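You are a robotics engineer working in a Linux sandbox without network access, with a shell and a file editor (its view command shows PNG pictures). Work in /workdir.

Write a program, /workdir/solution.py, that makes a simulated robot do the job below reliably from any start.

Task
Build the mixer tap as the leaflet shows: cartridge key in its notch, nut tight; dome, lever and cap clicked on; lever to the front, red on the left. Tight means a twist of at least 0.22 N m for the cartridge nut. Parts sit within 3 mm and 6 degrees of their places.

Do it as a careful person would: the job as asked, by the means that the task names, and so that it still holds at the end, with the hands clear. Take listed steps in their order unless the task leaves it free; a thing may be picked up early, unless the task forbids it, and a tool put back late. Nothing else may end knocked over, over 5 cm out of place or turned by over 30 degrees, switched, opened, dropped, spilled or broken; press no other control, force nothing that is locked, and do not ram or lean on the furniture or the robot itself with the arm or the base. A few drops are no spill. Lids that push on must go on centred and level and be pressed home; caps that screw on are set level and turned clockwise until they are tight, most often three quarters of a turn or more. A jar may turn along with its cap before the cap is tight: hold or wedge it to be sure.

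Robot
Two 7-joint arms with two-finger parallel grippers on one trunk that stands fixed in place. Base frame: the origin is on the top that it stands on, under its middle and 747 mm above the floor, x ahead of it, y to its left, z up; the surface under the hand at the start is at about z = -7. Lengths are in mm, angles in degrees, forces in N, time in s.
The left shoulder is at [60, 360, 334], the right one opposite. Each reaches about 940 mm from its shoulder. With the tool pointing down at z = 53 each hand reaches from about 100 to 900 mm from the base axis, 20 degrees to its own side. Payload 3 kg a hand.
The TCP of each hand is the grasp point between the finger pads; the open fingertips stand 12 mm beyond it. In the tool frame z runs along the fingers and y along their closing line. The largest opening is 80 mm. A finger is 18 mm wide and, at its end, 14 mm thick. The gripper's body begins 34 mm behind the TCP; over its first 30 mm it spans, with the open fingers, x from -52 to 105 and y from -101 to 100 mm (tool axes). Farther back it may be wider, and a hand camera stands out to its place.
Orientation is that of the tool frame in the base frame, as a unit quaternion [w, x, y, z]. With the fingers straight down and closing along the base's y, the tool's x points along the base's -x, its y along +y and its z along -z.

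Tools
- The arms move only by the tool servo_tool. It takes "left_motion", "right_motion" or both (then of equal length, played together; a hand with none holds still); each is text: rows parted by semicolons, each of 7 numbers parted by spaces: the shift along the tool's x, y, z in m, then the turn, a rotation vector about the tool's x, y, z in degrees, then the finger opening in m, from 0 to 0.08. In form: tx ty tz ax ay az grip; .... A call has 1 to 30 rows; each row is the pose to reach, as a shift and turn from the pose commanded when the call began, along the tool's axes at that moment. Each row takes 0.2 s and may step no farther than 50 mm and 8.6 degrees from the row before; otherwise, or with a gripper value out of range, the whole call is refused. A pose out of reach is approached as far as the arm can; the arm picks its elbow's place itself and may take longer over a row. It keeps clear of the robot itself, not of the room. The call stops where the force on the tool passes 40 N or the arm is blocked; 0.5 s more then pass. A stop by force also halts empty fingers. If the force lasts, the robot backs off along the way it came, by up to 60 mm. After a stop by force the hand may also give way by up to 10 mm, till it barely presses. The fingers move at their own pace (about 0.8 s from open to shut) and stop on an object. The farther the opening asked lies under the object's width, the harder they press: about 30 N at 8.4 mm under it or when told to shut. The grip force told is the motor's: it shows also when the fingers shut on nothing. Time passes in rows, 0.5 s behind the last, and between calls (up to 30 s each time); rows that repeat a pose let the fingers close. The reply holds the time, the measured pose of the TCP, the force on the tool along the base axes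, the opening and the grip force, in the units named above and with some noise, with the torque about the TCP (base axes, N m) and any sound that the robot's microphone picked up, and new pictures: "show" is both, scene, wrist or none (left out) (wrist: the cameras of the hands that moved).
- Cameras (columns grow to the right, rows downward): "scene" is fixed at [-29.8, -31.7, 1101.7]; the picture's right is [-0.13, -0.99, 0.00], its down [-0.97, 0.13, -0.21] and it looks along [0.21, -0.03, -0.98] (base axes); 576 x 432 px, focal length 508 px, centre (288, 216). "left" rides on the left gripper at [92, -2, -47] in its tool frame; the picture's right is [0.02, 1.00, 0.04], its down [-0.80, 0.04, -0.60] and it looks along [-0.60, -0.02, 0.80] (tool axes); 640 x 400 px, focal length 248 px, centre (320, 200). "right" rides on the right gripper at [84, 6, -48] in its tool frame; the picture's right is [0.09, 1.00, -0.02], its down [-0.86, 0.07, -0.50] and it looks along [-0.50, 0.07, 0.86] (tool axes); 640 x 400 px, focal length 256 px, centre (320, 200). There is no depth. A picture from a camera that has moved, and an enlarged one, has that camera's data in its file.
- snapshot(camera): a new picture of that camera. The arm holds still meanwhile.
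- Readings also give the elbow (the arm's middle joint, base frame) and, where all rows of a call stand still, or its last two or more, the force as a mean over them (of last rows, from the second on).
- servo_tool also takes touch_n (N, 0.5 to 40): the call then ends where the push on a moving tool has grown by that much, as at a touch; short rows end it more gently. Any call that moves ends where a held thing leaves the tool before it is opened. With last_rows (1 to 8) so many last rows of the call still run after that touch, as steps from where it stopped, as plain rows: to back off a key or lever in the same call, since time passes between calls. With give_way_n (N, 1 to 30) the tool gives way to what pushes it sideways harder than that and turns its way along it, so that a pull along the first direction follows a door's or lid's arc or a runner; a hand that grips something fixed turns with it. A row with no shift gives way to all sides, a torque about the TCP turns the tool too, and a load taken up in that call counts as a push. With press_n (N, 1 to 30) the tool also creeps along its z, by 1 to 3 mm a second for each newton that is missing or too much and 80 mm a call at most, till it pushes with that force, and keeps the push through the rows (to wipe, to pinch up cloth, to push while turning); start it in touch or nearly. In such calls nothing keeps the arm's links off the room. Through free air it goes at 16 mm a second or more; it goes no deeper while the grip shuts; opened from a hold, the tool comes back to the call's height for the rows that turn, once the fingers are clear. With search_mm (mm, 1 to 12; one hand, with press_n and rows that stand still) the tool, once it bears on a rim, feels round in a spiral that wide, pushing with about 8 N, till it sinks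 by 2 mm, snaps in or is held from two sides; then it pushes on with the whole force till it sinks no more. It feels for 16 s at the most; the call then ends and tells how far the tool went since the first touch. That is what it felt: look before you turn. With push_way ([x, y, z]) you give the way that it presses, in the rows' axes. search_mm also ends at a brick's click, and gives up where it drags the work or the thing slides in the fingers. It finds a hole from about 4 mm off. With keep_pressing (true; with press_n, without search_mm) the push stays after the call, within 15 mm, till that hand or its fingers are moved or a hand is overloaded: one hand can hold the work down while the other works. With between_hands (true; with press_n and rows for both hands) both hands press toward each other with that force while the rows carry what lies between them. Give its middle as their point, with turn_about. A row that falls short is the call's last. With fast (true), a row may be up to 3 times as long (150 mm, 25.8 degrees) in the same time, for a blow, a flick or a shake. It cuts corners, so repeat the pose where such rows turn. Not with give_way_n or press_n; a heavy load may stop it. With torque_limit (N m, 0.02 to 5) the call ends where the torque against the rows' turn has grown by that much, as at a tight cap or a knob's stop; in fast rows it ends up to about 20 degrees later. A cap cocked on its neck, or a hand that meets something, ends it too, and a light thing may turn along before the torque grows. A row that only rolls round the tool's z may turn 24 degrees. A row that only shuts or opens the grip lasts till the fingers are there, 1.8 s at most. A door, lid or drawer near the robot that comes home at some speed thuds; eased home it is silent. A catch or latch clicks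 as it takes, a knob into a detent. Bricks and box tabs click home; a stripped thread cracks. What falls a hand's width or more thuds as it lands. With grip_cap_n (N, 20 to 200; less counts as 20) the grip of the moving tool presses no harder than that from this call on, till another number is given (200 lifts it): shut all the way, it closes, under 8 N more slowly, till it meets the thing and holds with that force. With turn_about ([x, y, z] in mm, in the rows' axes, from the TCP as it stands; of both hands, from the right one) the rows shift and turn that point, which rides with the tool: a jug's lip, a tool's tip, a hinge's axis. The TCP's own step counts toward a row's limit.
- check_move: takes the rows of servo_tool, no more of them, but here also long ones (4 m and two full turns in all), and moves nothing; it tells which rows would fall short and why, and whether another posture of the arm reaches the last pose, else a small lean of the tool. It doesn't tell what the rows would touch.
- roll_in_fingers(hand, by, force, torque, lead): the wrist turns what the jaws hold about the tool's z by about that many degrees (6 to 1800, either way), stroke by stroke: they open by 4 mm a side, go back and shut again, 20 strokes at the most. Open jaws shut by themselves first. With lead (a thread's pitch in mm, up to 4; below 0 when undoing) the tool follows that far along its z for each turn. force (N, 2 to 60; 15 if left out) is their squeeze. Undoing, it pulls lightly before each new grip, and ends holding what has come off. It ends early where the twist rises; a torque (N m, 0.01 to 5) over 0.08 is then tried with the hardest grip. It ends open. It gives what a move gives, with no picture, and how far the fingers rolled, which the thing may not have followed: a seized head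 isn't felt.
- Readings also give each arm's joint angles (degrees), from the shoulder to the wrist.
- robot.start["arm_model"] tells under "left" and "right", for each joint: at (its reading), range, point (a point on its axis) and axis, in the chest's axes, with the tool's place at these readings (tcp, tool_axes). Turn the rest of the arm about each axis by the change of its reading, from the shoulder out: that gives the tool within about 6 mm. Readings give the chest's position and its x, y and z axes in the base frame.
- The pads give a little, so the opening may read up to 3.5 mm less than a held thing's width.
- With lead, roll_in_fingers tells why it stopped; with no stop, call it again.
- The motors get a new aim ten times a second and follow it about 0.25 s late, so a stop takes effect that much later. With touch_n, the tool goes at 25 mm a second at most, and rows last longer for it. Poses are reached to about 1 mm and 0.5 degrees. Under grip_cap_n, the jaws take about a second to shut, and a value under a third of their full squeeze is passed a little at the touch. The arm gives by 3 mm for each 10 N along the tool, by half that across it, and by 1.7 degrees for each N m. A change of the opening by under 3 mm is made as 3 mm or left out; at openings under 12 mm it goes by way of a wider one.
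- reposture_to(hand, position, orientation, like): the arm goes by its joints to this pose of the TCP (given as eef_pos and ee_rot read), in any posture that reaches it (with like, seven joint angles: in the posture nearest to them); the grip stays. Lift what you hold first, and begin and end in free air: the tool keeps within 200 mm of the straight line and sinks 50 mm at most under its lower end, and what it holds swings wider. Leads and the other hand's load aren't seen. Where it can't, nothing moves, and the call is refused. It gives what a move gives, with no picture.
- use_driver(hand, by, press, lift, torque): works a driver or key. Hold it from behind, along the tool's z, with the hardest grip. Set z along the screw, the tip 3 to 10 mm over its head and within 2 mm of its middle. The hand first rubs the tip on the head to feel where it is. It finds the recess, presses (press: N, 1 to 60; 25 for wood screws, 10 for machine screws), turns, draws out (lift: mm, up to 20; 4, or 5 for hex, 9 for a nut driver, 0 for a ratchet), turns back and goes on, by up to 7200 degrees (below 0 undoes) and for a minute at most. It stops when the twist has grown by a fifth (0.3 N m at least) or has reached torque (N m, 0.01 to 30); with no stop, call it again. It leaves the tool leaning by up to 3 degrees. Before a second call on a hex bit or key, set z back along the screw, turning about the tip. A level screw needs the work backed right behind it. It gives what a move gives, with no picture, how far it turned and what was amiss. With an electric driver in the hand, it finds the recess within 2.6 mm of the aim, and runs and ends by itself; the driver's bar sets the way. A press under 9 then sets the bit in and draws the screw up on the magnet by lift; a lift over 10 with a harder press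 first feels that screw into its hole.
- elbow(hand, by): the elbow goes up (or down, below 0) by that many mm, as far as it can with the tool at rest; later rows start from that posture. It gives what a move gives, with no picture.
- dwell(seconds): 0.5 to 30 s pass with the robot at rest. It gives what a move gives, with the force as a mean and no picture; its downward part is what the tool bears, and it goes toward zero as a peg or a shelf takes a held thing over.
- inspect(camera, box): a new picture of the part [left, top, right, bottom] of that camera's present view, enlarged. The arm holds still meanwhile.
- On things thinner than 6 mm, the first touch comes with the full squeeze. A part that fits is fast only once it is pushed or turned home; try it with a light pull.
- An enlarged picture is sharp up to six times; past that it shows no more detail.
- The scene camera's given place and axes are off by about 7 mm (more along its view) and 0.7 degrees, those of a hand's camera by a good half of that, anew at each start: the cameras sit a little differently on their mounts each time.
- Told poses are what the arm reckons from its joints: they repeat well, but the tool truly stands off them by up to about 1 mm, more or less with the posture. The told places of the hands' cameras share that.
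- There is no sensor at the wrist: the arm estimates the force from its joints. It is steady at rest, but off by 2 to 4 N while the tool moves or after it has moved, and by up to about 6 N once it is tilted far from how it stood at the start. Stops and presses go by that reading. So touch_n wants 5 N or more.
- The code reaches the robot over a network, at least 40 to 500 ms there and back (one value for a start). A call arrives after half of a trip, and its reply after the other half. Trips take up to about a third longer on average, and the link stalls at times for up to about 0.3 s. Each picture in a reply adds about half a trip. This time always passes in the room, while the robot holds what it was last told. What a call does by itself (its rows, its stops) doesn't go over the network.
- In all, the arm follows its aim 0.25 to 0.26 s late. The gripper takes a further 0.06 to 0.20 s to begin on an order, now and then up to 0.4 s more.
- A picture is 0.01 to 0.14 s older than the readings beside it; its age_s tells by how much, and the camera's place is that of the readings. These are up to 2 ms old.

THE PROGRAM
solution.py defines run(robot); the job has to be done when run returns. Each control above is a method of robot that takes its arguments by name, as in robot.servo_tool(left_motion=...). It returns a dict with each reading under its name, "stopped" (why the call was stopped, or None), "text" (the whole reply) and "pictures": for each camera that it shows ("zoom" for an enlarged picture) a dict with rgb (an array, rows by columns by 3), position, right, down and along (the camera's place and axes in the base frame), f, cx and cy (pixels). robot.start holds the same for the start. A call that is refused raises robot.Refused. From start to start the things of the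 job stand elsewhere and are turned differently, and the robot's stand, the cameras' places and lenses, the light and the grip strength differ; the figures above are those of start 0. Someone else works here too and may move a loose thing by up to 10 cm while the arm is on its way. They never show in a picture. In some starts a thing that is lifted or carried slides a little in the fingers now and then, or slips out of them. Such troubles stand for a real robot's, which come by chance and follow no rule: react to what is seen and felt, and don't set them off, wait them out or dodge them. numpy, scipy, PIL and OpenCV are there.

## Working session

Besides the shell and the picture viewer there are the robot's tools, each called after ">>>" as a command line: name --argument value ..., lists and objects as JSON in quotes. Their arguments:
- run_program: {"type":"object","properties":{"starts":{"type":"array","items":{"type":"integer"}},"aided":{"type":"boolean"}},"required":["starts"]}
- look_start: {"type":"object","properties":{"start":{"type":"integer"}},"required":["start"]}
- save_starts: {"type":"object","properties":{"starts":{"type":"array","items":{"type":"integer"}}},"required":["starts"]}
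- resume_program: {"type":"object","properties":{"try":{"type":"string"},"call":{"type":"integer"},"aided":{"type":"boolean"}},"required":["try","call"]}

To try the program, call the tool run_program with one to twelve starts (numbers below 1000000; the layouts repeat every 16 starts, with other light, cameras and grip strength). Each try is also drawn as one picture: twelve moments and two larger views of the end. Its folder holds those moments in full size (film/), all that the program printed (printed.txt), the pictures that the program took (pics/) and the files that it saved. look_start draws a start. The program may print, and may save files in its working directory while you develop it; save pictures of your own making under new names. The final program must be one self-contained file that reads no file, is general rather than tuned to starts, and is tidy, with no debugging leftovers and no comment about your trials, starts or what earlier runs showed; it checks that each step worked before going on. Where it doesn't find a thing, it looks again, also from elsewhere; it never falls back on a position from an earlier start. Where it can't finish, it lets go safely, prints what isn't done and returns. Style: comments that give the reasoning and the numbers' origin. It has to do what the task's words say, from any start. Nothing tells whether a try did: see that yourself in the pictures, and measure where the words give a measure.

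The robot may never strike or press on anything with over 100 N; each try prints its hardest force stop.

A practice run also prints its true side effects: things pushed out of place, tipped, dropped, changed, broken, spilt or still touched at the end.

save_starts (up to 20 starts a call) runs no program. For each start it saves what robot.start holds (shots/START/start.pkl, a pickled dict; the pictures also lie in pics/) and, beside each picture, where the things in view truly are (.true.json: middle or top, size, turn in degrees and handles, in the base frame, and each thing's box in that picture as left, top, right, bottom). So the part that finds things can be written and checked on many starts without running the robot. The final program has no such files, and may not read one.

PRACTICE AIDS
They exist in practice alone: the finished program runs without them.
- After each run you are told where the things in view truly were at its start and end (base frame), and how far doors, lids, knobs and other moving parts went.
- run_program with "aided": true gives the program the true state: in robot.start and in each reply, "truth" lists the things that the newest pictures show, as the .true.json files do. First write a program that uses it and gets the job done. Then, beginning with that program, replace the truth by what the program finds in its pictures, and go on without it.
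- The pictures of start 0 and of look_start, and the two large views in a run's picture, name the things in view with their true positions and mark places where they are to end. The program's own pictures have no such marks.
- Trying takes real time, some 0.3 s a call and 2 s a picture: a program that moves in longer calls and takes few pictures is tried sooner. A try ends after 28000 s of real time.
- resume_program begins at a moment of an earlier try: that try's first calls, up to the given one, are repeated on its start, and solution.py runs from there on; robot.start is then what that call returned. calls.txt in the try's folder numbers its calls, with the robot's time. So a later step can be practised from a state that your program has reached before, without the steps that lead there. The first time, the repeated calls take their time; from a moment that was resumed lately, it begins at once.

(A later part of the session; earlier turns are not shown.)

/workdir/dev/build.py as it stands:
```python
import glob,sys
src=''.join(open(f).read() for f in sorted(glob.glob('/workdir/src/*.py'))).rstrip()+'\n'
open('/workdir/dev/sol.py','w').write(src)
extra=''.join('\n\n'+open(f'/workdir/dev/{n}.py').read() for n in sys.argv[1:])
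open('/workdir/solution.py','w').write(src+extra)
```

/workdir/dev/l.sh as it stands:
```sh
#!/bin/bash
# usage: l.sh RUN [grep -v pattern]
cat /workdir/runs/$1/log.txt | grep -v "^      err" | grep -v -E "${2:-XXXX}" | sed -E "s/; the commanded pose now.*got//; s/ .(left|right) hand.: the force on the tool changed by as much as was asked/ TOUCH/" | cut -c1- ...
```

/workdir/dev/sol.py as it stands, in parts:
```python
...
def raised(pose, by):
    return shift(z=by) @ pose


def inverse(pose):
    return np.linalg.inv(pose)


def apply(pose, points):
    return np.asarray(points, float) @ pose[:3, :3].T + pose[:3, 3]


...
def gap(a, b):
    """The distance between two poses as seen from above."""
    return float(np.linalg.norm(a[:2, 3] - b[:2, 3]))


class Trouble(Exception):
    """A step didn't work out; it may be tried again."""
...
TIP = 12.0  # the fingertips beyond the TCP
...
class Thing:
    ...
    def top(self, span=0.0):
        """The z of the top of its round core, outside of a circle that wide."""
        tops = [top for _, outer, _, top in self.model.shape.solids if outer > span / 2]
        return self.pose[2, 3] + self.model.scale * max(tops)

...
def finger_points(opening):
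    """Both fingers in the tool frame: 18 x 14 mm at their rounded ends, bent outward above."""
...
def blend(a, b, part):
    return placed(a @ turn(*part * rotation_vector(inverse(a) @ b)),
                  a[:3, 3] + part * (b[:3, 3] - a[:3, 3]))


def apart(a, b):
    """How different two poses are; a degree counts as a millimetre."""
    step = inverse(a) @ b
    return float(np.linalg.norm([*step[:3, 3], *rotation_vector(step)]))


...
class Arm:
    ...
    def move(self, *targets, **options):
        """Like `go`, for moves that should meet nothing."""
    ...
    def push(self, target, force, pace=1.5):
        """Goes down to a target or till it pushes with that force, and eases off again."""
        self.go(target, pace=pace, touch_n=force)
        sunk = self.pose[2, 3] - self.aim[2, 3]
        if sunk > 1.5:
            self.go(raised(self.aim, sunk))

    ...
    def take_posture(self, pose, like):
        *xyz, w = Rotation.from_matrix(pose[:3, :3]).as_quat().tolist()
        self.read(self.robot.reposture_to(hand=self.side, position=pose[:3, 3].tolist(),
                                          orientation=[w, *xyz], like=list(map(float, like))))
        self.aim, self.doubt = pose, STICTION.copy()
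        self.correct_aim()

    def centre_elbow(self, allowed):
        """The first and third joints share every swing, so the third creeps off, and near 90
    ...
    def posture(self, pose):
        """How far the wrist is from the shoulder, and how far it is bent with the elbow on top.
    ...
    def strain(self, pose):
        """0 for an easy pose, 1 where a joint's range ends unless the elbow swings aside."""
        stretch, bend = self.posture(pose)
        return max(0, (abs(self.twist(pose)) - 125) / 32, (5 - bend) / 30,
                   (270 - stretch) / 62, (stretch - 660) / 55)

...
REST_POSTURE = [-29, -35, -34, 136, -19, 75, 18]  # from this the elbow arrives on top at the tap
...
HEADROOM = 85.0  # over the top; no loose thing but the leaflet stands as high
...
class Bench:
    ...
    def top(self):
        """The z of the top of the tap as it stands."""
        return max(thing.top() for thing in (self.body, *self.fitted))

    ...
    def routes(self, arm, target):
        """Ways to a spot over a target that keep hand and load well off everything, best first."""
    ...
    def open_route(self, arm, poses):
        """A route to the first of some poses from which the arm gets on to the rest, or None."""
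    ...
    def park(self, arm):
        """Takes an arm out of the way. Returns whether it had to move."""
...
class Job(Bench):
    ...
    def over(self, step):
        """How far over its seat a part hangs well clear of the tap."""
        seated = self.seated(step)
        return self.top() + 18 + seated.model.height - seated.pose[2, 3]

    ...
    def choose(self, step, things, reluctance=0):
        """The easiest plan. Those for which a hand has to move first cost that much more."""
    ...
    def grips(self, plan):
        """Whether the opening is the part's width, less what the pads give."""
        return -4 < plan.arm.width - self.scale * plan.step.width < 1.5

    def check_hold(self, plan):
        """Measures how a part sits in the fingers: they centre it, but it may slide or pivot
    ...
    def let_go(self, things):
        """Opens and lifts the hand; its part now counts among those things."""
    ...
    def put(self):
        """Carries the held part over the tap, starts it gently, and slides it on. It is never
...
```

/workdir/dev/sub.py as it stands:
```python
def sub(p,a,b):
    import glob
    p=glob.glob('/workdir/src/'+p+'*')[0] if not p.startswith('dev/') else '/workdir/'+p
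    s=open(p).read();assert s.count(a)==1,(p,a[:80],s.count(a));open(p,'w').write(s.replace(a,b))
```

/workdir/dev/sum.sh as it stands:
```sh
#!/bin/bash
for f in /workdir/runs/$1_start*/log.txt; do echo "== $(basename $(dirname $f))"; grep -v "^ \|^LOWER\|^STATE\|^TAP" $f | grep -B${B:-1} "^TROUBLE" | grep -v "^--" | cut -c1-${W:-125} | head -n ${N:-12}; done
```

```bash
cd /workdir && cat > /tmp/e.py <<'E'
from sub import sub
sub('5','''        degrees the arm jerks. It is brought back by steps so small that the hand stays put."""
        for _ in range(8 if allowed < abs(self.joints[2]) < 90 else 0):
            step = np.clip(self.joints[2], -18, 18) * np.array([1, 0, -1, 0, 0, 0, 0])
            if abs(self.joints[2]) > 12:
                with contextlib.suppress(self.robot.Refused):
                    self.take_posture(self.aim, self.joints + step)

    def unflip(self):
        """A wrist or shoulder that has flipped over can't follow rows far; it is righted aloft."""
        if (self.joints[5] < 0 and abs(self.joints[4]) > 90) or abs(self.joints[2]) > 75:
''','''        degrees the arm jerks or flips over. It is brought back; low down, by steps so small
        that the hand stays within a few mm of its place."""
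        most = 40 if self.aim[2, 3] > ALOFT - 30 else 18
        while allowed < abs(crept := self.joints[2]) < 90:
            step = np.clip(crept, -most, most)
            with contextlib.suppress(self.robot.Refused):
                self.take_posture(self.aim, self.joints + (step, 0, -step, 0, 0, 0, 0))
            allowed = 12 if abs(self.joints[2]) < abs(crept) - 2 else np.inf

    def unflip(self):
        """A wrist that has flipped over can't follow rows far; it is righted on the way up."""
        if self.joints[5] < 0 and abs(self.joints[4]) > 90:
''')
sub('5','''OUT_OF_REACH =''','''ALOFT = 330.0       # a height at which a hand is well over everything, the leaflet too
OUT_OF_REACH =''')
sub('6','''        """Ways to a spot over a target that keep hand and load well off everything, best first."""
        terrain = self.terrain()
''','''        """Ways to a spot over a target that keep hand and load well off everything, best first.
        A hand that starts high stays high, for the elbow strays least that way."""
        terrain, rise = self.terrain(), max(min(arm.aim[2, 3], ALOFT) - target[2, 3], 0)
        target = min((raised(target, part * rise) for part in (1, 0.75, 0.5, 0.25, 0)),
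                     key=lambda pose: max(arm.strain(pose), 0.5))
''')
sub('6','''        first, *rest = self.open_route(arm, [target]) or self.routes(arm, target)[0]
        # The arm cuts corners, so it waits a row at both ends of the level part. Under the
        # headroom it feels its way, as something may have been put there meanwhile.
        safe = raised(target, max(self.table + HEADROOM + TIP - target[2, 3], 0))
        arm.move(first, first, *rest, rest[-1], safe, pace=30)
        # At the tap the arm's small errors have to repeat, and so has its posture.
        arm.centre_elbow(25 if self.body and gap(target, self.body.pose) < 45 else 50)
        if apart(safe, target) > 0.5:
''','''        route = self.open_route(arm, [target])
        if not route:
            raise Trouble(f'the {arm.side} hand finds no way')
        route = [route[0], *route]  # the arm cuts corners, so it waits a row once it has risen
        for stage in np.array_split(route, len(route) // 16 + 1):
            arm.move(*stage, pace=30)
            arm.centre_elbow(50)
        # The elbow has to be on top to pass over the shoulder on the way down. At the tap the
        # arm's small errors have to repeat, and so has its posture.
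        if arm.aim[2, 3] > target[2, 3] + 100 and target[2, 3] < ALOFT:
            arm.centre_elbow(15)
        elif self.body and gap(target, self.body.pose) < 45:
            arm.centre_elbow(25)
        # Under the headroom the hand feels its way: something may have been put there meanwhile.
        safe = raised(target, max(self.table + HEADROOM + TIP - target[2, 3], 0))
        if apart(arm.aim, safe) > 0.01:
            arm.move(safe, pace=30)
        if apart(safe, target) > 0.01:
''')
sub('6','''    # ---- Looking about
''','''    def freshen(self):
        """Gives an arm whose elbow has crept far round a new start."""
        for arm in self.arms:
            if abs(arm.joints[2]) > 50:
                self.park(arm)

    # ---- Looking about
''')
sub('6','''        for arm in self.arms:
            if arm.pose[2, 3] < 370:
''','''        for arm in sorted(self.arms, key=lambda arm: arm.sign * arm.pose[1, 3]):
            if arm.pose[2, 3] < 370 or arm.sign * arm.pose[1, 3] < 100:
''')
sub('7','''        plan = self.choose(step, things)
        for reluctance''','''        self.freshen()
        plan = self.choose(step, things)
        for reluctance''')
sub('7','''        terrain, fingers = self.terrain([self.body, *self.fitted]), finger_points(opening)
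''','''        self.freshen()
        terrain, fingers = self.terrain([self.body, *self.fitted]), finger_points(opening)
''')
sub('7','''        if step.facing is not None and step.kind != 'spout':
''','''        if step.kind in ('lever', 'cap'):  # the cartridge only goes down with its key in the notch
''')
sub('7','''        place = end @ inverse(plan.grip)
        with contextlib.suppress(Trouble):  # it has to go down however it sits in the fingers
            self.check_hold(plan)
        arm.move(raised(place @ plan.grip, 30), pace=4, touch_n=8)
        arm.push(raised(place @ plan.grip, -5), 6, pace=2.5)
        self.let_go(self.loose)
''','''        now = replace(plan)
        with contextlib.suppress(Trouble):  # it has to go down however it sits in the fingers
            self.check_hold(now)
        # Where it has pivoted, the hand levels it as far as it can without meeting the top.
        level = end @ inverse(plan.grip) @ now.grip
        ends = [blend(level, end, part) for part in np.linspace(0, 1, 5)]
        end = max(ends, key=lambda pose: min(apply(pose, arm.hand)[:, 2].min(), self.table + 5))
        plan.grip = now.grip @ inverse(level) @ end
        arm.move(raised(end, 40), pace=8)
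        arm.push(raised(end, -5), 6, pace=2.5)
        self.let_go(self.loose)
''')
sub('7','''            if self.held:  # what was lost over the tap may well have fallen into place
''','''            if self.held and self.grips(plan):  # rather than drop it, it is lowered where it is
                arm.push(raised(arm.aim, self.table + TIP - arm.aim[2, 3]), 8, pace=4)
            if self.held:  # what was lost over the tap may well have fallen into place
''')
E
dev/py /tmp/e.py; python3 dev/build.py rec guard; grep -h -B3 "^SETDOWN" runs/03[2-9]*/log.txt | grep -c . ; grep -h "touch_n': 6" runs/03[4-9]*/log.txt | cut -c1-150 | sed -E "s/T\[.*\] q\[.*\]//" | head -30
```

```text
154
 #133 s l 21 {'touch_n': 6} [407.0,85.0,15.6] w42.9 F[0,1,-1]  stopped in row 19 (left hand): the force o
 #265 s r 21 {'touch_n': 6} [360.8,281.1,11.3] w41.8 F[-1,0,-1]  stopped in row 21 (right hand): the force
 #128 s r 20 {'touch_n': 6} [370.2,-199.6,44.6] w22.0 F[-2,0,2]  stopped in row 20 (right hand): the force
 #217 s l 20 {'touch_n': 6} [295.0,-326.6,23.2] w22.4 F[0,2,0]  stopped in row 20 (left hand): the force
 #110 s r 20 {'touch_n': 6} [410.0,-280.2,13.7] w16.1 F[1,1,0]  stopped in row 20 (right hand): the force o
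 #147 s l 20 {'touch_n': 6} [371.1,285.9,10.9] w15.4 F[0,0,1]  stopped in row 20 (left hand): the force
 #112 s r 15 {'touch_n': 6} [450.1,-280.9,12.9] w16.1 F[1,1,-1]  stopped in row 15 (right hand): the force on
 #115 s r 14 {'touch_n': 6} [449.8,80.3,6.9] w0.0 F[1,2,-1]  
 #170 s l 14 {'touch_n': 6} [364.7,39.4,12.1] w15.0 F[-1,-2,2]  stopped in row 14 (left hand): the force o
 #274 s r 15 {'touch_n': 6} [489.9,120.7,38.6] w20.0 F[1,-2,-2]  stopped in row 15 (right hand): the force o
 #139 s l 14 {'touch_n': 6} [290.3,-320.2,15.1] w15.2 F[-1,1,0]  stopped in row 14 (left hand): the force on 
 #261 s r 15 {'touch_n': 6} [490.8,241.6,42.0] w20.7 F[0,0,0]  stops so far: 1, the hardest at 59 N | stopped
 #135 s r 14 {'touch_n': 6} [370.1,-160.1,9.8] w44.5 F[-2,0,1]  stopped in row 14 (right hand): the force on
 #102 s r 15 {'touch_n': 6} [450.2,-440.0,14.7] w45.5 F[0,0,0]  stopped in row 15 (right hand): the force o
 #108 s l 15 {'touch_n': 6} [448.0,353.4,11.3] w15.4 F[0,-1,3]  stopped in row 15 (left hand): the force
 #199 s r 15 {'touch_n': 6} [290.9,-439.8,40.7] w20.5 F[1,-1,2]  stopped in row 15 (right hand): the force 
 #134 s r 15 {'touch_n': 6} [449.3,-280.6,13.3] w16.1 F[2,2,-2]  stopped in row 15 (right hand): the force
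 #263 s l 15 {'touch_n': 6} [374.0,282.5,11.1] w15.4 F[0,-1,2]  stopped in row 15 (left hand): the force on
 #408 s r 7 {'touch_n': 6} [398.1,-410.9,59.3] w10.2 F[-1,-2,-3]  stopped in row 2 (right hand): the forc
 #525 s l 14 {'touch_n': 6} [329.3,-3.9,40.0] w20.3 F[-1,-2,1]  stopped in row 14 (left hand): the force o
 #727 s r 15 {'touch_n': 6} [449.9,159.5,12.1] w42.2 F[1,0,-2]  stopped in row 15 (right hand): the fo
 #124 s l 15 {'touch_n': 6} [290.5,-320.0,14.8] w15.2 F[-1,1,1]  stopped in row 15 (left hand): the force on t
 #117 s r 15 {'touch_n': 6} [490.5,-360.4,16.7] w43.5 F[-1,0,1]  stopped in row 15 (right hand): the force on
 #142 s r 15 {'touch_n': 6} [449.6,-119.5,18.0] w15.4 F[0,-1,1]  stopped in row 15 (right hand): the force on
```

```bash
cd /workdir && cat > /tmp/e.py <<'E'
from sub import sub
sub('7','''arm.push(raised(end, -5), 6, pace=2.5)''','''arm.push(raised(end, -6), 8, pace=2.5)''')
E
dev/py /tmp/e.py; python3 dev/build.py rec guard; python3 -m pyflakes dev/sol.py 2>&1 | head
```

```text
python3.13: No module named pyflakes
```

>>> run_program --starts '[128,131,133,134,138,139,143,130]'

```text
start 128: the program ran to its end; ended at 1134 s after 788 calls; force stops 0; side effects: none; picture: runs/040_start128/film.png
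truly, at the start (base frame, mm): glide ring middle [143.0, 162.0, 14.0], turned 75.0 degrees; swivel spout middle [254.0, -89.0, 15.0], turned 94.0 degrees; glide ring middle [133.0, 87.0, 14.0], turned 57.0 degrees; mixer cartridge middle [397.0, -410.0, 23.0], turned 81.0 degrees; heat stop ring middle [122.0, 15.0, 15.0], turned 27.0 degrees; cartridge nut middle [88.0, -243.0, 1.0], turned 18.0 degrees; dome cover middle [400.0, -118.0, 6.0], turned -6.0 degrees; mixer lever middle [229.0, -579.0, 9.0], turned -14.0 degrees; red and blue index cap middle [223.0, -201.0, -1.0], turned 89.0 degrees; tap grease carton middle [610.0, 271.0, 12.0], turned -104.0 degrees; leaflet middle [543.0, -262.0, 125.0], turned -90.0 degrees
truly, at the end (base frame, mm): swivel spout middle [233.0, -180.0, 62.0], turned -93.0 degrees; heat stop ring middle [283.0, -183.0, 94.0], turned 42.0 degrees; cartridge nut middle [283.0, -182.0, 82.0], turned -146.0 degrees; dome cover middle [283.0, -182.0, 87.0], turned -19.0 degrees; mixer lever middle [252.0, -182.0, 117.0], turned -90.0 degrees; red and blue index cap middle [283.0, -182.0, 128.0], turned -92.0 degrees
The tap is built.

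start 131: the program ran to its end; ended at 1480 s after 1622 calls; force stops 0; side effects: none; picture: runs/040_start131/film.png
truly, at the start (base frame, mm): glide ring middle [110.0, 145.0, 18.0], turned -100.0 degrees; swivel spout middle [100.0, -92.0, 21.0], turned 95.0 degrees; glide ring middle [120.0, 79.0, 18.0], turned 116.0 degrees; mixer cartridge middle [460.0, -168.0, 30.0], turned -54.0 degrees; heat stop ring middle [129.0, 15.0, 19.0], turned -119.0 degrees; cartridge nut middle [443.0, -284.0, 7.0], turned 60.0 degrees; dome cover middle [108.0, -209.0, 12.0], turned -155.0 degrees; mixer lever middle [299.0, -371.0, 15.0], turned -78.0 degrees; red and blue index cap middle [386.0, -356.0, 5.0], turned -128.0 degrees; leaflet middle [608.0, -85.0, 131.0], turned -81.0 degrees
truly, at the end (base frame, mm): glide ring middle [336.0, -150.0, 80.0], turned -148.0 degrees; swivel spout middle [283.0, -158.0, 71.0], turned -82.0 degrees; glide ring middle [336.0, -150.0, 39.0], turned 65.0 degrees; mixer cartridge middle [338.0, -150.0, 95.0], turned -78.0 degrees; heat stop ring middle [336.0, -150.0, 106.0], turned -110.0 degrees; cartridge nut middle [336.0, -150.0, 93.0], turned -146.0 degrees; dome cover middle [336.0, -150.0, 98.0], turned -63.0 degrees; mixer lever middle [304.0, -155.0, 130.0], turned -83.0 degrees; red and blue index cap middle [336.0, -150.0, 141.0], turned -82.0 degrees
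The tap is built.

start 133: the program ran to its end; ended at 1007 s after 607 calls; force stops 0; side effects: none; picture: runs/040_start133/film.png
truly, at the start (base frame, mm): glide ring middle [249.0, 262.0, 13.0], turned 73.0 degrees; swivel spout middle [369.0, 202.0, 21.0], turned 127.0 degrees; glide ring middle [242.0, 192.0, 13.0], turned 82.0 degrees; mixer cartridge middle [524.0, -239.0, 25.0], turned 79.0 degrees; heat stop ring middle [237.0, 117.0, 14.0], turned 86.0 degrees; cartridge nut middle [216.0, -193.0, 2.0], turned 78.0 degrees; dome cover middle [257.0, -375.0, 7.0], turned 96.0 degrees; mixer lever middle [441.0, -6.0, 10.0], turned -81.0 degrees; red and blue index cap middle [482.0, -129.0, -1.0], turned 64.0 degrees; tap grease carton middle [595.0, 450.0, 13.0], turned -90.0 degrees; leaflet middle [617.0, 25.0, 126.0], turned -83.0 degrees
truly, at the end (base frame, mm): glide ring middle [367.0, -103.0, 75.0], turned 39.0 degrees; swivel spout middle [314.0, -112.0, 65.0], turned -80.0 degrees; glide ring middle [366.0, -103.0, 33.0], turned 47.0 degrees; mixer cartridge middle [368.0, -102.0, 89.0], turned -81.0 degrees; heat stop ring middle [366.0, -103.0, 100.0], turned 46.0 degrees; cartridge nut middle [366.0, -103.0, 87.0], turned -151.0 degrees; dome cover middle [366.0, -103.0, 92.0], turned 110.0 degrees; mixer lever middle [335.0, -108.0, 124.0], turned -81.0 degrees; red and blue index cap middle [367.0, -103.0, 135.0], turned -81.0 degrees
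The tap is built.

start 134: the program ran to its end; ended at 1094 s after 506 calls; force stops 0; side effects: none; picture: runs/040_start134/film.png
truly, at the start (base frame, mm): glide ring middle [348.0, 361.0, 20.0], turned 101.0 degrees; swivel spout middle [239.0, 124.0, 20.0], turned 86.0 degrees; glide ring middle [351.0, 294.0, 20.0], turned 92.0 degrees; mixer cartridge middle [197.0, 40.0, 28.0], turned -177.0 degrees; heat stop ring middle [352.0, 228.0, 21.0], turned 40.0 degrees; cartridge nut middle [236.0, 4.0, 6.0], turned -56.0 degrees; dome cover middle [146.0, -37.0, 11.0], turned 85.0 degrees; mixer lever middle [285.0, -236.0, 14.0], turned 18.0 degrees; red and blue index cap middle [268.0, -334.0, 4.0], turned -133.0 degrees; leaflet middle [549.0, -107.0, 130.0], turned -101.0 degrees; tap parts board middle [393.0, 295.0, 15.0], turned -89.0 degrees; tap grease carton middle [735.0, 533.0, 19.0], turned -158.0 degrees
truly, at the end (base frame, mm): glide ring middle [336.0, 15.0, 76.0], turned 77.0 degrees; swivel spout middle [286.0, 22.0, 67.0], turned -98.0 degrees; glide ring middle [336.0, 16.0, 36.0], turned 84.0 degrees; mixer cartridge middle [338.0, 16.0, 91.0], turned -96.0 degrees; heat stop ring middle [337.0, 16.0, 100.0], turned 33.0 degrees; cartridge nut middle [336.0, 16.0, 88.0], turned 172.0 degrees; dome cover middle [336.0, 16.0, 93.0], turned 60.0 degrees; mixer lever middle [306.0, 20.0, 124.0], turned -97.0 degrees; red and blue index cap middle [337.0, 16.0, 135.0], turned -97.0 degrees
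The tap is built.

start 138: the program ran to its end; ended at 1121 s after 1021 calls; force stops 0; side effects: none; picture: runs/040_start138/film.png
truly, at the start (base frame, mm): glide ring middle [331.0, 437.0, 18.0], turned 73.0 degrees; swivel spout middle [77.0, 145.0, 19.0], turned 45.0 degrees; glide ring middle [308.0, 371.0, 18.0], turned -115.0 degrees; mixer cartridge middle [197.0, 166.0, 28.0], turned -101.0 degrees; heat stop ring middle [285.0, 307.0, 19.0], turned -110.0 degrees; cartridge nut middle [50.0, -201.0, 5.0], turned 20.0 degrees; dome cover middle [283.0, -70.0, 10.0], turned -133.0 degrees; mixer lever middle [209.0, 38.0, 13.0], turned -5.0 degrees; red and blue index cap middle [111.0, -52.0, 3.0], turned -18.0 degrees; leaflet middle [552.0, 122.0, 129.0], turned -112.0 degrees; tap parts board middle [348.0, 357.0, 13.0], turned -110.0 degrees
truly, at the end (base frame, mm): glide ring middle [296.0, 103.0, 79.0], turned 20.0 degrees; swivel spout middle [243.0, 116.0, 70.0], turned -105.0 degrees; glide ring middle [296.0, 102.0, 37.0], turned -129.0 degrees; mixer cartridge middle [297.0, 102.0, 94.0], turned -105.0 degrees; heat stop ring middle [296.0, 103.0, 105.0], turned -124.0 degrees; cartridge nut middle [295.0, 102.0, 92.0], turned 128.0 degrees; dome cover middle [295.0, 102.0, 97.0], turned -118.0 degrees; mixer lever middle [264.0, 110.0, 129.0], turned -104.0 degrees; red and blue index cap middle [296.0, 102.0, 141.0], turned -105.0 degrees; envelopes carton middle [364.0, -961.0, 52.0], turned -100.0 degrees
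The tap is built.

start 139: the program ran to its end; ended at 977 s after 665 calls; force stops 0; side effects: none; picture: runs/040_start139/film.png
truly, at the start (base frame, mm): glide ring middle [284.0, 422.0, 15.0], turned -95.0 degrees; swivel spout middle [382.0, 299.0, 25.0], turned 163.0 degrees; glide ring middle [274.0, 352.0, 15.0], turned 83.0 degrees; mixer cartridge middle [264.0, -110.0, 25.0], turned 28.0 degrees; heat stop ring middle [266.0, 283.0, 16.0], turned -97.0 degrees; cartridge nut middle [20.0, -99.0, 3.0], turned 50.0 degrees; dome cover middle [428.0, 69.0, 7.0], turned -72.0 degrees; mixer lever middle [196.0, -216.0, 10.0], turned -43.0 degrees; red and blue index cap middle [212.0, 150.0, 0.0], turned -177.0 degrees; leaflet middle [583.0, 60.0, 126.0], turned -101.0 degrees; tap parts board middle [319.0, 346.0, 10.0], turned -97.0 degrees
truly, at the end (base frame, mm): glide ring middle [307.0, 62.0, 75.0], turned -154.0 degrees; swivel spout middle [255.0, 74.0, 66.0], turned -102.0 degrees; mixer cartridge middle [308.0, 62.0, 90.0], turned -102.0 degrees; heat stop ring middle [306.0, 63.0, 100.0], turned -114.0 degrees; cartridge nut middle [307.0, 62.0, 87.0], turned 125.0 degrees; dome cover middle [307.0, 62.0, 93.0], turned -55.0 degrees; mixer lever middle [275.0, 69.0, 124.0], turned -102.0 degrees; red and blue index cap middle [307.0, 63.0, 136.0], turned -102.0 degrees
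The tap is built.

start 143: the program ran to its end; ended at 1586 s after 2419 calls; force stops 0; side effects: none; picture: runs/040_start143/film.png
truly, at the start (base frame, mm): glide ring middle [226.0, 396.0, 19.0], turned -83.0 degrees; swivel spout middle [12.0, 168.0, 20.0], turned -95.0 degrees; glide ring middle [240.0, 322.0, 19.0], turned 93.0 degrees; mixer cartridge middle [243.0, -86.0, 29.0], turned -166.0 degrees; dome cover middle [106.0, 11.0, 11.0], turned 63.0 degrees; mixer lever middle [335.0, 146.0, 13.0], turned 154.0 degrees; red and blue index cap middle [177.0, -198.0, 3.0], turned -65.0 degrees; leaflet middle [536.0, 149.0, 129.0], turned -75.0 degrees; tap parts board middle [283.0, 333.0, 14.0], turned -79.0 degrees; tap grease carton middle [507.0, 704.0, 17.0], turned -73.0 degrees; pipe clips carton middle [677.0, -295.0, 31.0], turned -66.0 degrees
truly, at the end (base frame, mm): glide ring middle [246.0, 77.0, 78.0], turned -84.0 degrees; swivel spout middle [194.0, 68.0, 69.0], turned -79.0 degrees; glide ring middle [246.0, 78.0, 37.0], turned 92.0 degrees; mixer cartridge middle [247.0, 78.0, 93.0], turned -82.0 degrees; heat stop ring middle [246.0, 78.0, 103.0], turned -159.0 degrees; cartridge nut middle [246.0, 78.0, 90.0], turned -162.0 degrees; dome cover middle [246.0, 78.0, 96.0], turned 99.0 degrees; mixer lever middle [214.0, 73.0, 127.0], turned -82.0 degrees; red and blue index cap middle [246.0, 78.0, 138.0], turned -79.0 degrees
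The tap is built.

start 130: the program ran to its end; ended at 850 s after 715 calls; force stops 0; side effects: none; picture: runs/040_start130/film.png
truly, at the start (base frame, mm): glide ring middle [144.0, 197.0, 12.0], turned 117.0 degrees; swivel spout middle [380.0, 102.0, 14.0], turned 28.0 degrees; glide ring middle [168.0, 128.0, 12.0], turned 119.0 degrees; mixer cartridge middle [198.0, -442.0, 22.0], turned 63.0 degrees; heat stop ring middle [190.0, 58.0, 13.0], turned 44.0 degrees; cartridge nut middle [269.0, -197.0, 0.0], turned -160.0 degrees; dome cover middle [443.0, -161.0, 5.0], turned 159.0 degrees; mixer lever middle [387.0, -352.0, 8.0], turned 52.0 degrees; red and blue index cap middle [278.0, -61.0, -2.0], turned 20.0 degrees; leaflet middle [624.0, 17.0, 124.0], turned -83.0 degrees; tap grease carton middle [661.0, 508.0, 11.0], turned -129.0 degrees
truly, at the end (base frame, mm): glide ring middle [335.0, -50.0, 71.0], turned 100.0 degrees; swivel spout middle [283.0, -53.0, 62.0], turned -87.0 degrees; glide ring middle [334.0, -50.0, 30.0], turned 94.0 degrees; mixer cartridge middle [336.0, -49.0, 85.0], turned -87.0 degrees; heat stop ring middle [335.0, -50.0, 95.0], turned 62.0 degrees; cartridge nut middle [335.0, -50.0, 82.0], turned -103.0 degrees; dome cover middle [335.0, -50.0, 87.0], turned 163.0 degrees; mixer lever middle [303.0, -51.0, 118.0], turned -87.0 degrees; red and blue index cap middle [335.0, -49.0, 129.0], turned -87.0 degrees
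The tap is built.
```

```bash
cd /workdir; cp -r src bak/src_040; N=16 dev/sum.sh 040; for r in runs/040*; do echo "$(basename $r) $(grep -h "^REFUSED" $r/log.txt | sed 's/REFUSED //; s/red and blue //; s/cartridge nut/nut/;s/ glide ring//' | tr '\n' ';')"; done
```

```text
== 040_start128
REFUSED cartridge 2
TROUBLE the left hand finds no way
== 040_start130
== 040_start131
LOCATE dome v18 [106.8 -209.7 26.2|y8.6 l0.0] -> [106.8 -209.7 26.2|y8.6 l0.0] 0.0 LOST
TROUBLE the dome is not where it was seen
REFUSED dome 6
TROUBLE the left hand was held up (out of reach)
== 040_start133
== 040_start134
== 040_start138
== 040_start139
LOCATE nut v29 [22.6 -98.8 12.8|y-0.0 l0.0] -> [20.2 -99.4 10.7|y-0.0 l0.2] 0.81 True
TROUBLE the left hand was held up (out of reach)
LOCATE nut v32 [22.0 -99.0 11.4|y0.0 l0.0] -> [20.2 -99.2 10.7|y-0.0 l0.2] 0.81 True
TROUBLE the left hand was held up (out of reach)
== 040_start143
PLAN right 1 [374.9 -197.1 16.9|y-33.8 l0.2] rel [0.0 0.0 -7.2|y-33.5 l0.0] 
TROUBLE the right hand was held up (stopped in row 4 (right hand): the held thing left the tool)
040_start128 upper 6;nut 26;cap 1;upper 6;cartridge 2;cartridge 2;
040_start130 upper 48;upper 9;cartridge 4;upper 48;cartridge 4;
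040_start131 dome 165;dome 22;spout 1;dome 9;dome 6;dome 6;dome 8;dome 235;dome 4;
040_start133 nut 4;dome 20;upper 4;dome 20;dome 1;
040_start134 
040_start138 cartridge 13;nut 120;nut 3;spout 23;spout 6;nut 39;
040_start139 nut 6;nut 42;heat stop ring 3;
040_start143 upper 10;nut 346;cap 13;cap 25;spout 103;spout 20;upper 40;upper 17;nut 333;nut 2;
```

View /workdir/runs/040_start143/film.png

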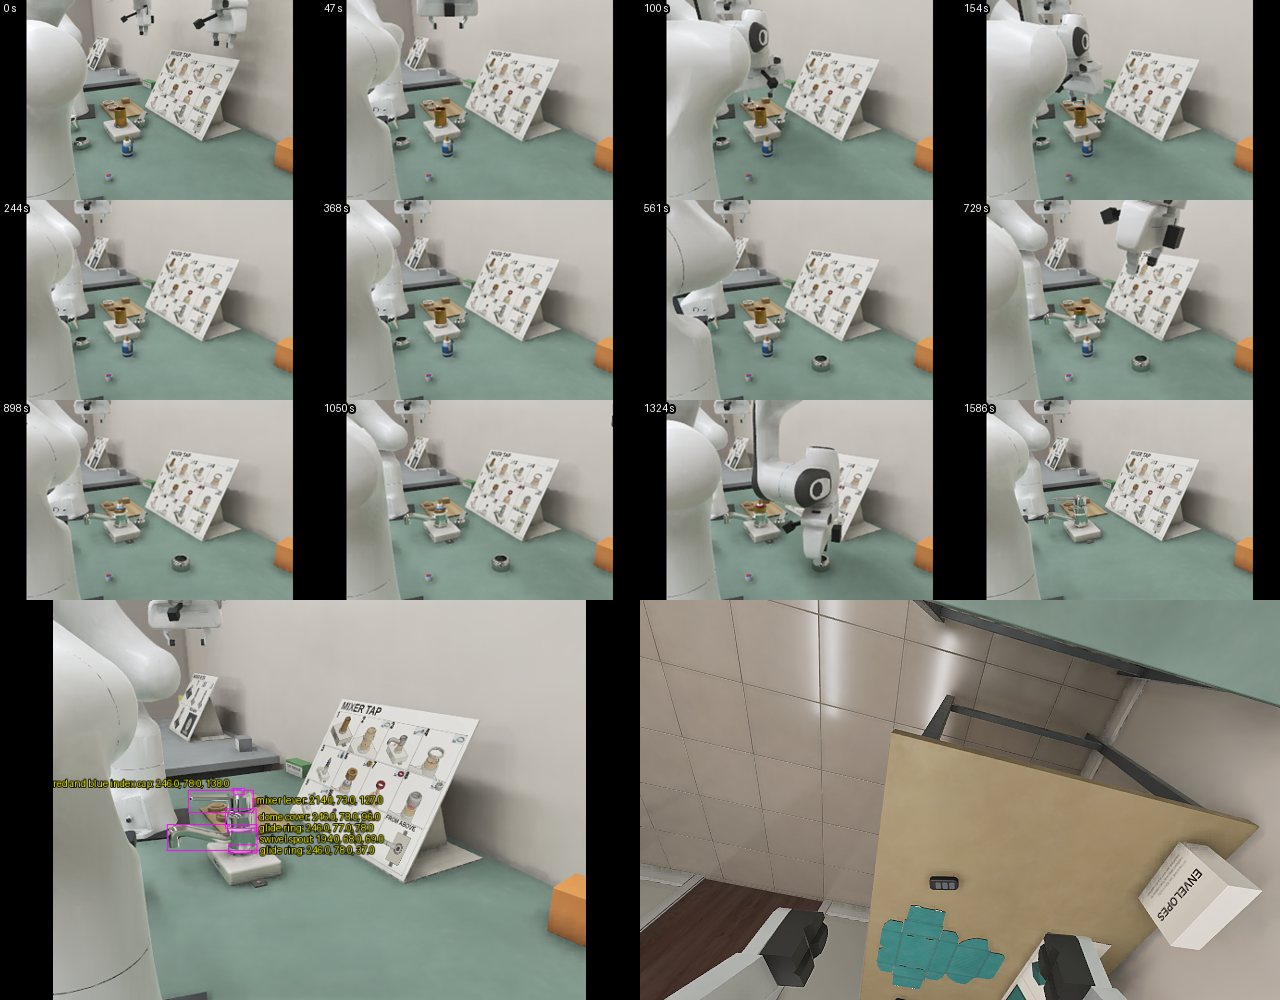

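```bash
cd /workdir && cat > dev/tr.sh <<'E'
#!/bin/bash
# context before troubles
W=400 dev/l.sh $1 "   view|FIND${X}" | sed -E "s/ T\[.*\] q/ q/; s/\{'hand.*\}//; s/hand out of reach, approached as far as the arm can/OOR/; s/(left|right) hand would fall short: row [0-9, ]*/SHORT/" | grep -B${B:-5} -A${A:-0} "^TROUBLE" | cut -c1-${C:-170} | head -${N:-30}
E
chmod +x dev/tr.sh; B=9 dev/tr.sh 040_start128; B=4 dev/tr.sh 040_start139; B=4 dev/tr.sh 040_start131 | tail -6; grep -h "would fall" runs/040*/log.txt | sed -E 's/.*\(row [0-9]+: ([^;(]*).*/\1/' | sort | uniq -c | sort -rn | head -8; grep -h "^PLAN\|^LOCATE\|^SETD" runs/040_start143/log.txt runs/040_start131/log.txt | grep -B1 -E "PLAN \w+ ([5-9][0-9]|[0-9]{3}) " | grep -v "^--" | cut -c1-120
```

```text
 #459 check_move l 23   SHORT(row 18: the arm would meet the other arm; short by 108.0 mm and 0.0 degrees; another posture of the arm reaches the last pose)
 #460 check_move l 24   every row is in reach
REFUSED cartridge 2
 #461 check_move l 26   SHORT(row 26: the arm would meet the other arm; short by 108.0 mm and 0.0 degrees; another posture of the arm reaches the last pose)
 #462 check_move l 24   SHORT(row 24: the arm would meet the other arm; short by 95.0 mm and 0.0 degrees; another posture of the arm reaches the last pose)
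 #463 check_move l 24   SHORT(row 24: the arm would meet the other arm; short by 97.0 mm and 0.0 degrees; another posture of the arm reaches the last pose)
 #464 check_move l 24   SHORT(row 24: the arm would meet the other arm; short by 120.0 mm and 0.0 degrees; another posture of the arm reaches the last pose)
 #465 check_move l 26   SHORT(row 26: the arm would meet the other arm; short by 108.0 mm and 0.0 degrees; another posture of the arm reaches the last pose)
 #466 check_move l 24   SHORT(row 24: the arm would meet the other arm; short by 109.0 mm and 0.0 degrees; another posture of the arm reaches the last pose)
TROUBLE the left hand finds no way
 #352 s l 11  [25.8,-102.0,383.6] w79.8 F[0,0,-3] q[147,-20,-46,124,-18,76,-28] 
 #353 s l 12  [24.1,-100.5,296.6] w79.8 F[1,1,1] q[148,-19,-53,136,-14,58,-105] 
 #354 s l 11  [24.2,-100.9,258.1] w79.8 F[0,-2,1] q[164,-22,-69,138,-21,54,-102] left OOR: row 2 (row 2: the arm would meet the robot's body; short by 17.0 mm and 1.0 deg
 #355 s l 16  [24.2,-100.9,258.2] w79.8 F[0,-2,1] q[164,-22,-69,138,-21,54,-102] left OOR: row 1 (row 1: the arm would meet the robot's body; short by 28.0 mm and 5.0 deg
TROUBLE the left hand was held up (out of reach)
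--
 #391 s l 11  [25.0,-102.4,383.6] w79.8 F[2,1,-1] q[148,-20,-46,124,-19,76,-27] 
 #392 s l 12  [23.7,-100.8,296.0] w79.8 F[0,0,1] q[149,-19,-54,136,-13,58,-106] 
 #393 s l 11  [24.3,-100.5,258.9] w79.8 F[2,0,-1] q[164,-22,-69,138,-21,54,-101] left OOR: row 2 (row 2: the arm would meet the robot's body; short by 19.0 mm and 1.0 deg
 #394 s l 16  [24.5,-100.6,257.9] w79.8 F[3,0,0] q[164,-22,-69,138,-21,54,-102] left OOR: row 1 (row 1: the arm would meet the robot's body; short by 27.0 mm and 5.0 degr
TROUBLE the left hand was held up (out of reach)
--
 #580 s l 13  [380.6,80.2,355.5] w80.1 F[-1,0,-2] q[64,-35,-24,152,-10,42,-13] 
 #581 s l 12  [371.3,-152.3,341.2] w80.1 F[0,2,-1] q[89,1,-34,122,27,41,-61] 
 #582 s l 12  [173.4,-261.4,332.1] w80.1 F[1,2,-1] q[102,7,-27,116,39,44,-76] left OOR: row 12 (row 12: the arm would meet the other arm; short by 5.0 mm and 1.0 degrees)
 #583 s l 12  [371.9,-153.0,341.1] w80.1 F[-1,2,0] q[89,1,-34,122,28,42,-62] 
TROUBLE the left hand was held up (out of reach)
   3573 the arm would meet the other arm
    240 the arm would meet the robot's body
     28 the arm is stretched
LOCATE dome v18 [105.4 11.2 24.6|y16.8 l0.0] -> [105.0 10.1 24.6|y16.8 l0.5] 0.9 True
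PLAN right 89 [112.5 7.5 19.2|y161.2 l30.5] rel [6.5 -4.6 -5.3|y144.4 l30.0] 
LOCATE spout v21 [62.2 162.9 36.6|y175.6 l12.8] -> [62.0 163.1 36.5|y173.8 l12.7] 0.84 True
PLAN left 132 [68.6 157.1 29.9|y-50.3 l25.1] rel [-5.6 5.6 -7.8|y135.0 l30.0] 
LOCATE nut v32 [48.9 -140.8 15.1|y-0.0 l0.1] -> [48.8 -140.6 14.8|y-0.0 l0.1] 0.91 True
PLAN right 173 [48.8 -140.6 14.9|y71.2 l30.1] rel [0.0 0.0 0.1|y71.2 l30.0] ASIDE
LOCATE dome v40 [171.7 -263.3 25.8|y-24.3 l0.5] -> [171.6 -263.4 25.8|y-24.3 l0.5] 0.86 True
PLAN right 210 [171.6 -263.4 20.0|y38.0 l39.5] rel [0.0 0.0 -5.8|y62.3 l40.0] ASIDE
```

```bash
cd /workdir && cat > /tmp/e.py <<'E'
from sub import sub
sub('6','''        """Ways to a spot over a target that keep hand and load well off everything, best first.
        A hand that starts high stays high, for the elbow strays least that way."""
        terrain, rise = self.terrain(), max(min(arm.aim[2, 3], ALOFT) - target[2, 3], 0)
        target = min((raised(target, part * rise) for part in (1, 0.75, 0.5, 0.25, 0)),
                     key=lambda pose: max(arm.strain(pose), 0.5))
''','''        """Ways to a spot over a target that keep hand and load well off everything, best first."""
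        terrain = self.terrain()
''')
sub('6','''        for stage in np.array_split(route, len(route) // 16 + 1):
            arm.move(*stage, pace=30)
            arm.centre_elbow(50)
        # The elbow has to be on top to pass over the shoulder on the way down. At the tap the
        # arm's small errors have to repeat, and so has its posture.
        if arm.aim[2, 3] > target[2, 3] + 100 and target[2, 3] < ALOFT:
            arm.centre_elbow(15)
        elif self.body and gap(target, self.body.pose) < 45:
            arm.centre_elbow(25)
''','''        for stage in np.array_split(route, len(route) // 9 + 1):
            arm.move(*stage, pace=30)
            arm.centre_elbow()
''')
sub('5','''    def centre_elbow(self, allowed):
        """The first and third joints share every swing, so the third creeps off, and near 90
        degrees the arm jerks or flips over. It is brought back; low down, by steps so small
        that the hand stays within a few mm of its place."""
        most = 40 if self.aim[2, 3] > ALOFT - 30 else 18
''','''    def centre_elbow(self):
        """The first and third joints share every swing, so the third creeps off. That changes
        the arm's small errors, and near 90 degrees it jerks or flips over. So the joint is
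        brought back; low down, by steps so small that the hand strays by a few mm only."""
        allowed, most = 30, 40 if self.aim[2, 3] > 300 else 18
''')
sub('5','''ALOFT = 330.0       # a height at which a hand is well over everything, the leaflet too
''','')
sub('6','''REST_POSTURE = [-29, -35, -34, 136, -19, 75, 18]  # from this the elbow arrives on top at the tap
''','''REST_POSTURE = [-47, -31, -20, 137, -10, 72, 10]  # the elbow leans a little against the next swing
''')
sub('6','''        if abs(arm.joints - REST_POSTURE).max() > 30:  # the elbow creeps round over time
''','''        if abs(arm.joints - REST_POSTURE).max() > 25:
''')
E
dev/py /tmp/e.py; python3 dev/build.py rec guard
```

```text
(no output)
```

>>> run_program --starts '[144,147,151,154,155,159]'

```text
start 144: the program ran to its end; ended at 1468 s after 913 calls; force stops 0; side effects: none; picture: runs/041_start144/film.png
truly, at the start (base frame, mm): glide ring middle [143.0, 162.0, 14.0], turned 75.0 degrees; swivel spout middle [254.0, -89.0, 15.0], turned 94.0 degrees; glide ring middle [133.0, 87.0, 14.0], turned 57.0 degrees; mixer cartridge middle [397.0, -410.0, 23.0], turned 81.0 degrees; heat stop ring middle [122.0, 15.0, 15.0], turned 27.0 degrees; cartridge nut middle [88.0, -243.0, 1.0], turned 18.0 degrees; dome cover middle [400.0, -118.0, 6.0], turned -6.0 degrees; mixer lever middle [229.0, -579.0, 9.0], turned -14.0 degrees; red and blue index cap middle [223.0, -201.0, -1.0], turned 89.0 degrees; leaflet middle [543.0, -262.0, 125.0], turned -90.0 degrees; tap grease carton middle [610.0, 271.0, 12.0], turned -104.0 degrees; pipe clips carton middle [583.0, -650.0, 26.0], turned -92.0 degrees
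truly, at the end (base frame, mm): glide ring middle [284.0, -183.0, 70.0], turned 59.0 degrees; swivel spout middle [233.0, -177.0, 39.0], turned 84.0 degrees; glide ring middle [283.0, -183.0, 31.0], turned 57.0 degrees; mixer cartridge middle [285.0, -182.0, 84.0], turned -89.0 degrees; heat stop ring middle [284.0, -182.0, 94.0], turned 34.0 degrees; dome cover middle [283.0, -182.0, 87.0], turned -17.0 degrees; mixer lever middle [252.0, -183.0, 117.0], turned -89.0 degrees; red and blue index cap middle [283.0, -182.0, 128.0], turned -90.0 degrees
The tap is built.

start 147: the program ran to its end; ended at 997 s after 608 calls; force stops 0; side effects: none; picture: runs/041_start147/film.png
truly, at the start (base frame, mm): glide ring middle [110.0, 145.0, 18.0], turned -100.0 degrees; swivel spout middle [100.0, -92.0, 21.0], turned 95.0 degrees; glide ring middle [120.0, 79.0, 18.0], turned 116.0 degrees; mixer cartridge middle [460.0, -168.0, 30.0], turned -54.0 degrees; heat stop ring middle [129.0, 15.0, 19.0], turned -119.0 degrees; cartridge nut middle [443.0, -284.0, 7.0], turned 60.0 degrees; dome cover middle [108.0, -209.0, 12.0], turned -155.0 degrees; mixer lever middle [299.0, -371.0, 15.0], turned -78.0 degrees; red and blue index cap middle [386.0, -356.0, 5.0], turned -128.0 degrees; leaflet middle [608.0, -85.0, 131.0], turned -81.0 degrees; pipe clips carton middle [677.0, -570.0, 35.0], turned -108.0 degrees
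truly, at the end (base frame, mm): glide ring middle [336.0, -150.0, 39.0], turned -152.0 degrees; swivel spout middle [283.0, -158.0, 71.0], turned -81.0 degrees; glide ring middle [336.0, -150.0, 80.0], turned 66.0 degrees; mixer cartridge middle [338.0, -149.0, 95.0], turned -81.0 degrees; heat stop ring middle [336.0, -150.0, 106.0], turned -110.0 degrees; dome cover middle [336.0, -150.0, 98.0], turned -134.0 degrees; mixer lever middle [304.0, -155.0, 130.0], turned -81.0 degrees; red and blue index cap middle [336.0, -150.0, 141.0], turned -82.0 degrees
The tap is built.

start 151: the program ran to its end; ended at 859 s after 653 calls; force stops 0; side effects: none; picture: runs/041_start151/film.png
truly, at the start (base frame, mm): glide ring middle [257.0, 355.0, 16.0], turned -76.0 degrees; swivel spout middle [442.0, 228.0, 18.0], turned -23.0 degrees; glide ring middle [273.0, 283.0, 16.0], turned -84.0 degrees; mixer cartridge middle [116.0, 13.0, 26.0], turned -77.0 degrees; cartridge nut middle [428.0, -11.0, 3.0], turned 63.0 degrees; dome cover middle [369.0, -434.0, 8.0], turned -116.0 degrees; mixer lever middle [187.0, -68.0, 11.0], turned 165.0 degrees; leaflet middle [622.0, -27.0, 127.0], turned -89.0 degrees; tap grease carton middle [707.0, 555.0, 13.0], turned -136.0 degrees; tap parts board middle [320.0, 296.0, 11.0], turned -76.0 degrees
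truly, at the end (base frame, mm): glide ring middle [339.0, 26.0, 76.0], turned -89.0 degrees; swivel spout middle [285.0, 27.0, 67.0], turned -90.0 degrees; glide ring middle [339.0, 26.0, 35.0], turned -100.0 degrees; mixer cartridge middle [341.0, 26.0, 91.0], turned -91.0 degrees; heat stop ring middle [339.0, 27.0, 101.0], turned -91.0 degrees; cartridge nut middle [339.0, 26.0, 89.0], turned -114.0 degrees; dome cover middle [339.0, 26.0, 94.0], turned -48.0 degrees; mixer lever middle [307.0, 28.0, 126.0], turned -92.0 degrees; red and blue index cap middle [339.0, 27.0, 137.0], turned -90.0 degrees
The tap is built.

start 154: the program ran to its end; ended at 1144 s after 749 calls; force stops 1, the hardest at 40 N; side effects: none; picture: runs/041_start154/film.png
truly, at the start (base frame, mm): glide ring middle [331.0, 437.0, 18.0], turned 73.0 degrees; swivel spout middle [77.0, 145.0, 19.0], turned 45.0 degrees; glide ring middle [308.0, 371.0, 18.0], turned -115.0 degrees; mixer cartridge middle [197.0, 166.0, 28.0], turned -101.0 degrees; heat stop ring middle [285.0, 307.0, 19.0], turned -110.0 degrees; cartridge nut middle [50.0, -201.0, 5.0], turned 20.0 degrees; dome cover middle [283.0, -70.0, 10.0], turned -133.0 degrees; mixer lever middle [209.0, 38.0, 13.0], turned -5.0 degrees; red and blue index cap middle [111.0, -52.0, 3.0], turned -18.0 degrees; leaflet middle [552.0, 122.0, 129.0], turned -112.0 degrees; tap parts board middle [348.0, 357.0, 13.0], turned -110.0 degrees
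truly, at the end (base frame, mm): glide ring middle [296.0, 102.0, 79.0], turned 14.0 degrees; swivel spout middle [243.0, 116.0, 70.0], turned -105.0 degrees; glide ring middle [295.0, 102.0, 37.0], turned -130.0 degrees; mixer cartridge middle [297.0, 102.0, 94.0], turned -103.0 degrees; heat stop ring middle [296.0, 102.0, 105.0], turned -126.0 degrees; cartridge nut middle [295.0, 102.0, 92.0], turned -158.0 degrees; dome cover middle [295.0, 102.0, 97.0], turned -125.0 degrees; mixer lever middle [264.0, 110.0, 129.0], turned -104.0 degrees; red and blue index cap middle [296.0, 102.0, 141.0], turned -105.0 degrees; envelopes carton middle [364.0, -961.0, 52.0], turned -100.0 degrees
The tap is built.

start 155: the program ran to its end; ended at 1118 s after 717 calls; force stops 0; side effects: none; picture: runs/041_start155/film.png
truly, at the start (base frame, mm): glide ring middle [284.0, 422.0, 15.0], turned -95.0 degrees; swivel spout middle [382.0, 299.0, 25.0], turned 163.0 degrees; glide ring middle [274.0, 352.0, 15.0], turned 83.0 degrees; mixer cartridge middle [264.0, -110.0, 25.0], turned 28.0 degrees; heat stop ring middle [266.0, 283.0, 16.0], turned -97.0 degrees; cartridge nut middle [20.0, -99.0, 3.0], turned 50.0 degrees; dome cover middle [428.0, 69.0, 7.0], turned -72.0 degrees; mixer lever middle [196.0, -216.0, 10.0], turned -43.0 degrees; red and blue index cap middle [212.0, 150.0, 0.0], turned -177.0 degrees; leaflet middle [583.0, 60.0, 126.0], turned -101.0 degrees; tap parts board middle [319.0, 346.0, 10.0], turned -97.0 degrees
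truly, at the end (base frame, mm): glide ring middle [306.0, 63.0, 75.0], turned -177.0 degrees; swivel spout middle [255.0, 73.0, 66.0], turned -102.0 degrees; mixer cartridge middle [308.0, 62.0, 90.0], turned -102.0 degrees; heat stop ring middle [307.0, 62.0, 100.0], turned -108.0 degrees; cartridge nut middle [307.0, 62.0, 87.0], turned 125.0 degrees; dome cover middle [307.0, 62.0, 93.0], turned -64.0 degrees; mixer lever middle [275.0, 69.0, 124.0], turned -102.0 degrees; red and blue index cap middle [307.0, 62.0, 136.0], turned -103.0 degrees
The tap is built.

start 159: the program ran to its end; ended at 1261 s after 861 calls; force stops 0; side effects: none; picture: runs/041_start159/film.png
truly, at the start (base frame, mm): glide ring middle [226.0, 396.0, 19.0], turned -83.0 degrees; swivel spout middle [12.0, 168.0, 20.0], turned -95.0 degrees; glide ring middle [240.0, 322.0, 19.0], turned 93.0 degrees; mixer cartridge middle [243.0, -86.0, 29.0], turned -166.0 degrees; heat stop ring middle [253.0, 255.0, 20.0], turned -155.0 degrees; dome cover middle [106.0, 11.0, 11.0], turned 63.0 degrees; mixer lever middle [335.0, 146.0, 13.0], turned 154.0 degrees; red and blue index cap middle [177.0, -198.0, 3.0], turned -65.0 degrees; leaflet middle [536.0, 149.0, 129.0], turned -75.0 degrees; tap grease carton middle [507.0, 704.0, 17.0], turned -73.0 degrees; tap parts board middle [283.0, 333.0, 14.0], turned -79.0 degrees
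truly, at the end (base frame, mm): glide ring middle [246.0, 78.0, 78.0], turned -92.0 degrees; swivel spout middle [194.0, 67.0, 69.0], turned -79.0 degrees; glide ring middle [246.0, 78.0, 37.0], turned 92.0 degrees; mixer cartridge middle [247.0, 79.0, 93.0], turned -79.0 degrees; heat stop ring middle [246.0, 78.0, 103.0], turned -159.0 degrees; cartridge nut middle [246.0, 78.0, 90.0], turned -109.0 degrees; dome cover middle [246.0, 78.0, 96.0], turned 61.0 degrees; mixer lever middle [214.0, 71.0, 127.0], turned -78.0 degrees; red and blue index cap middle [246.0, 78.0, 138.0], turned -79.0 degrees
The tap is built.
```

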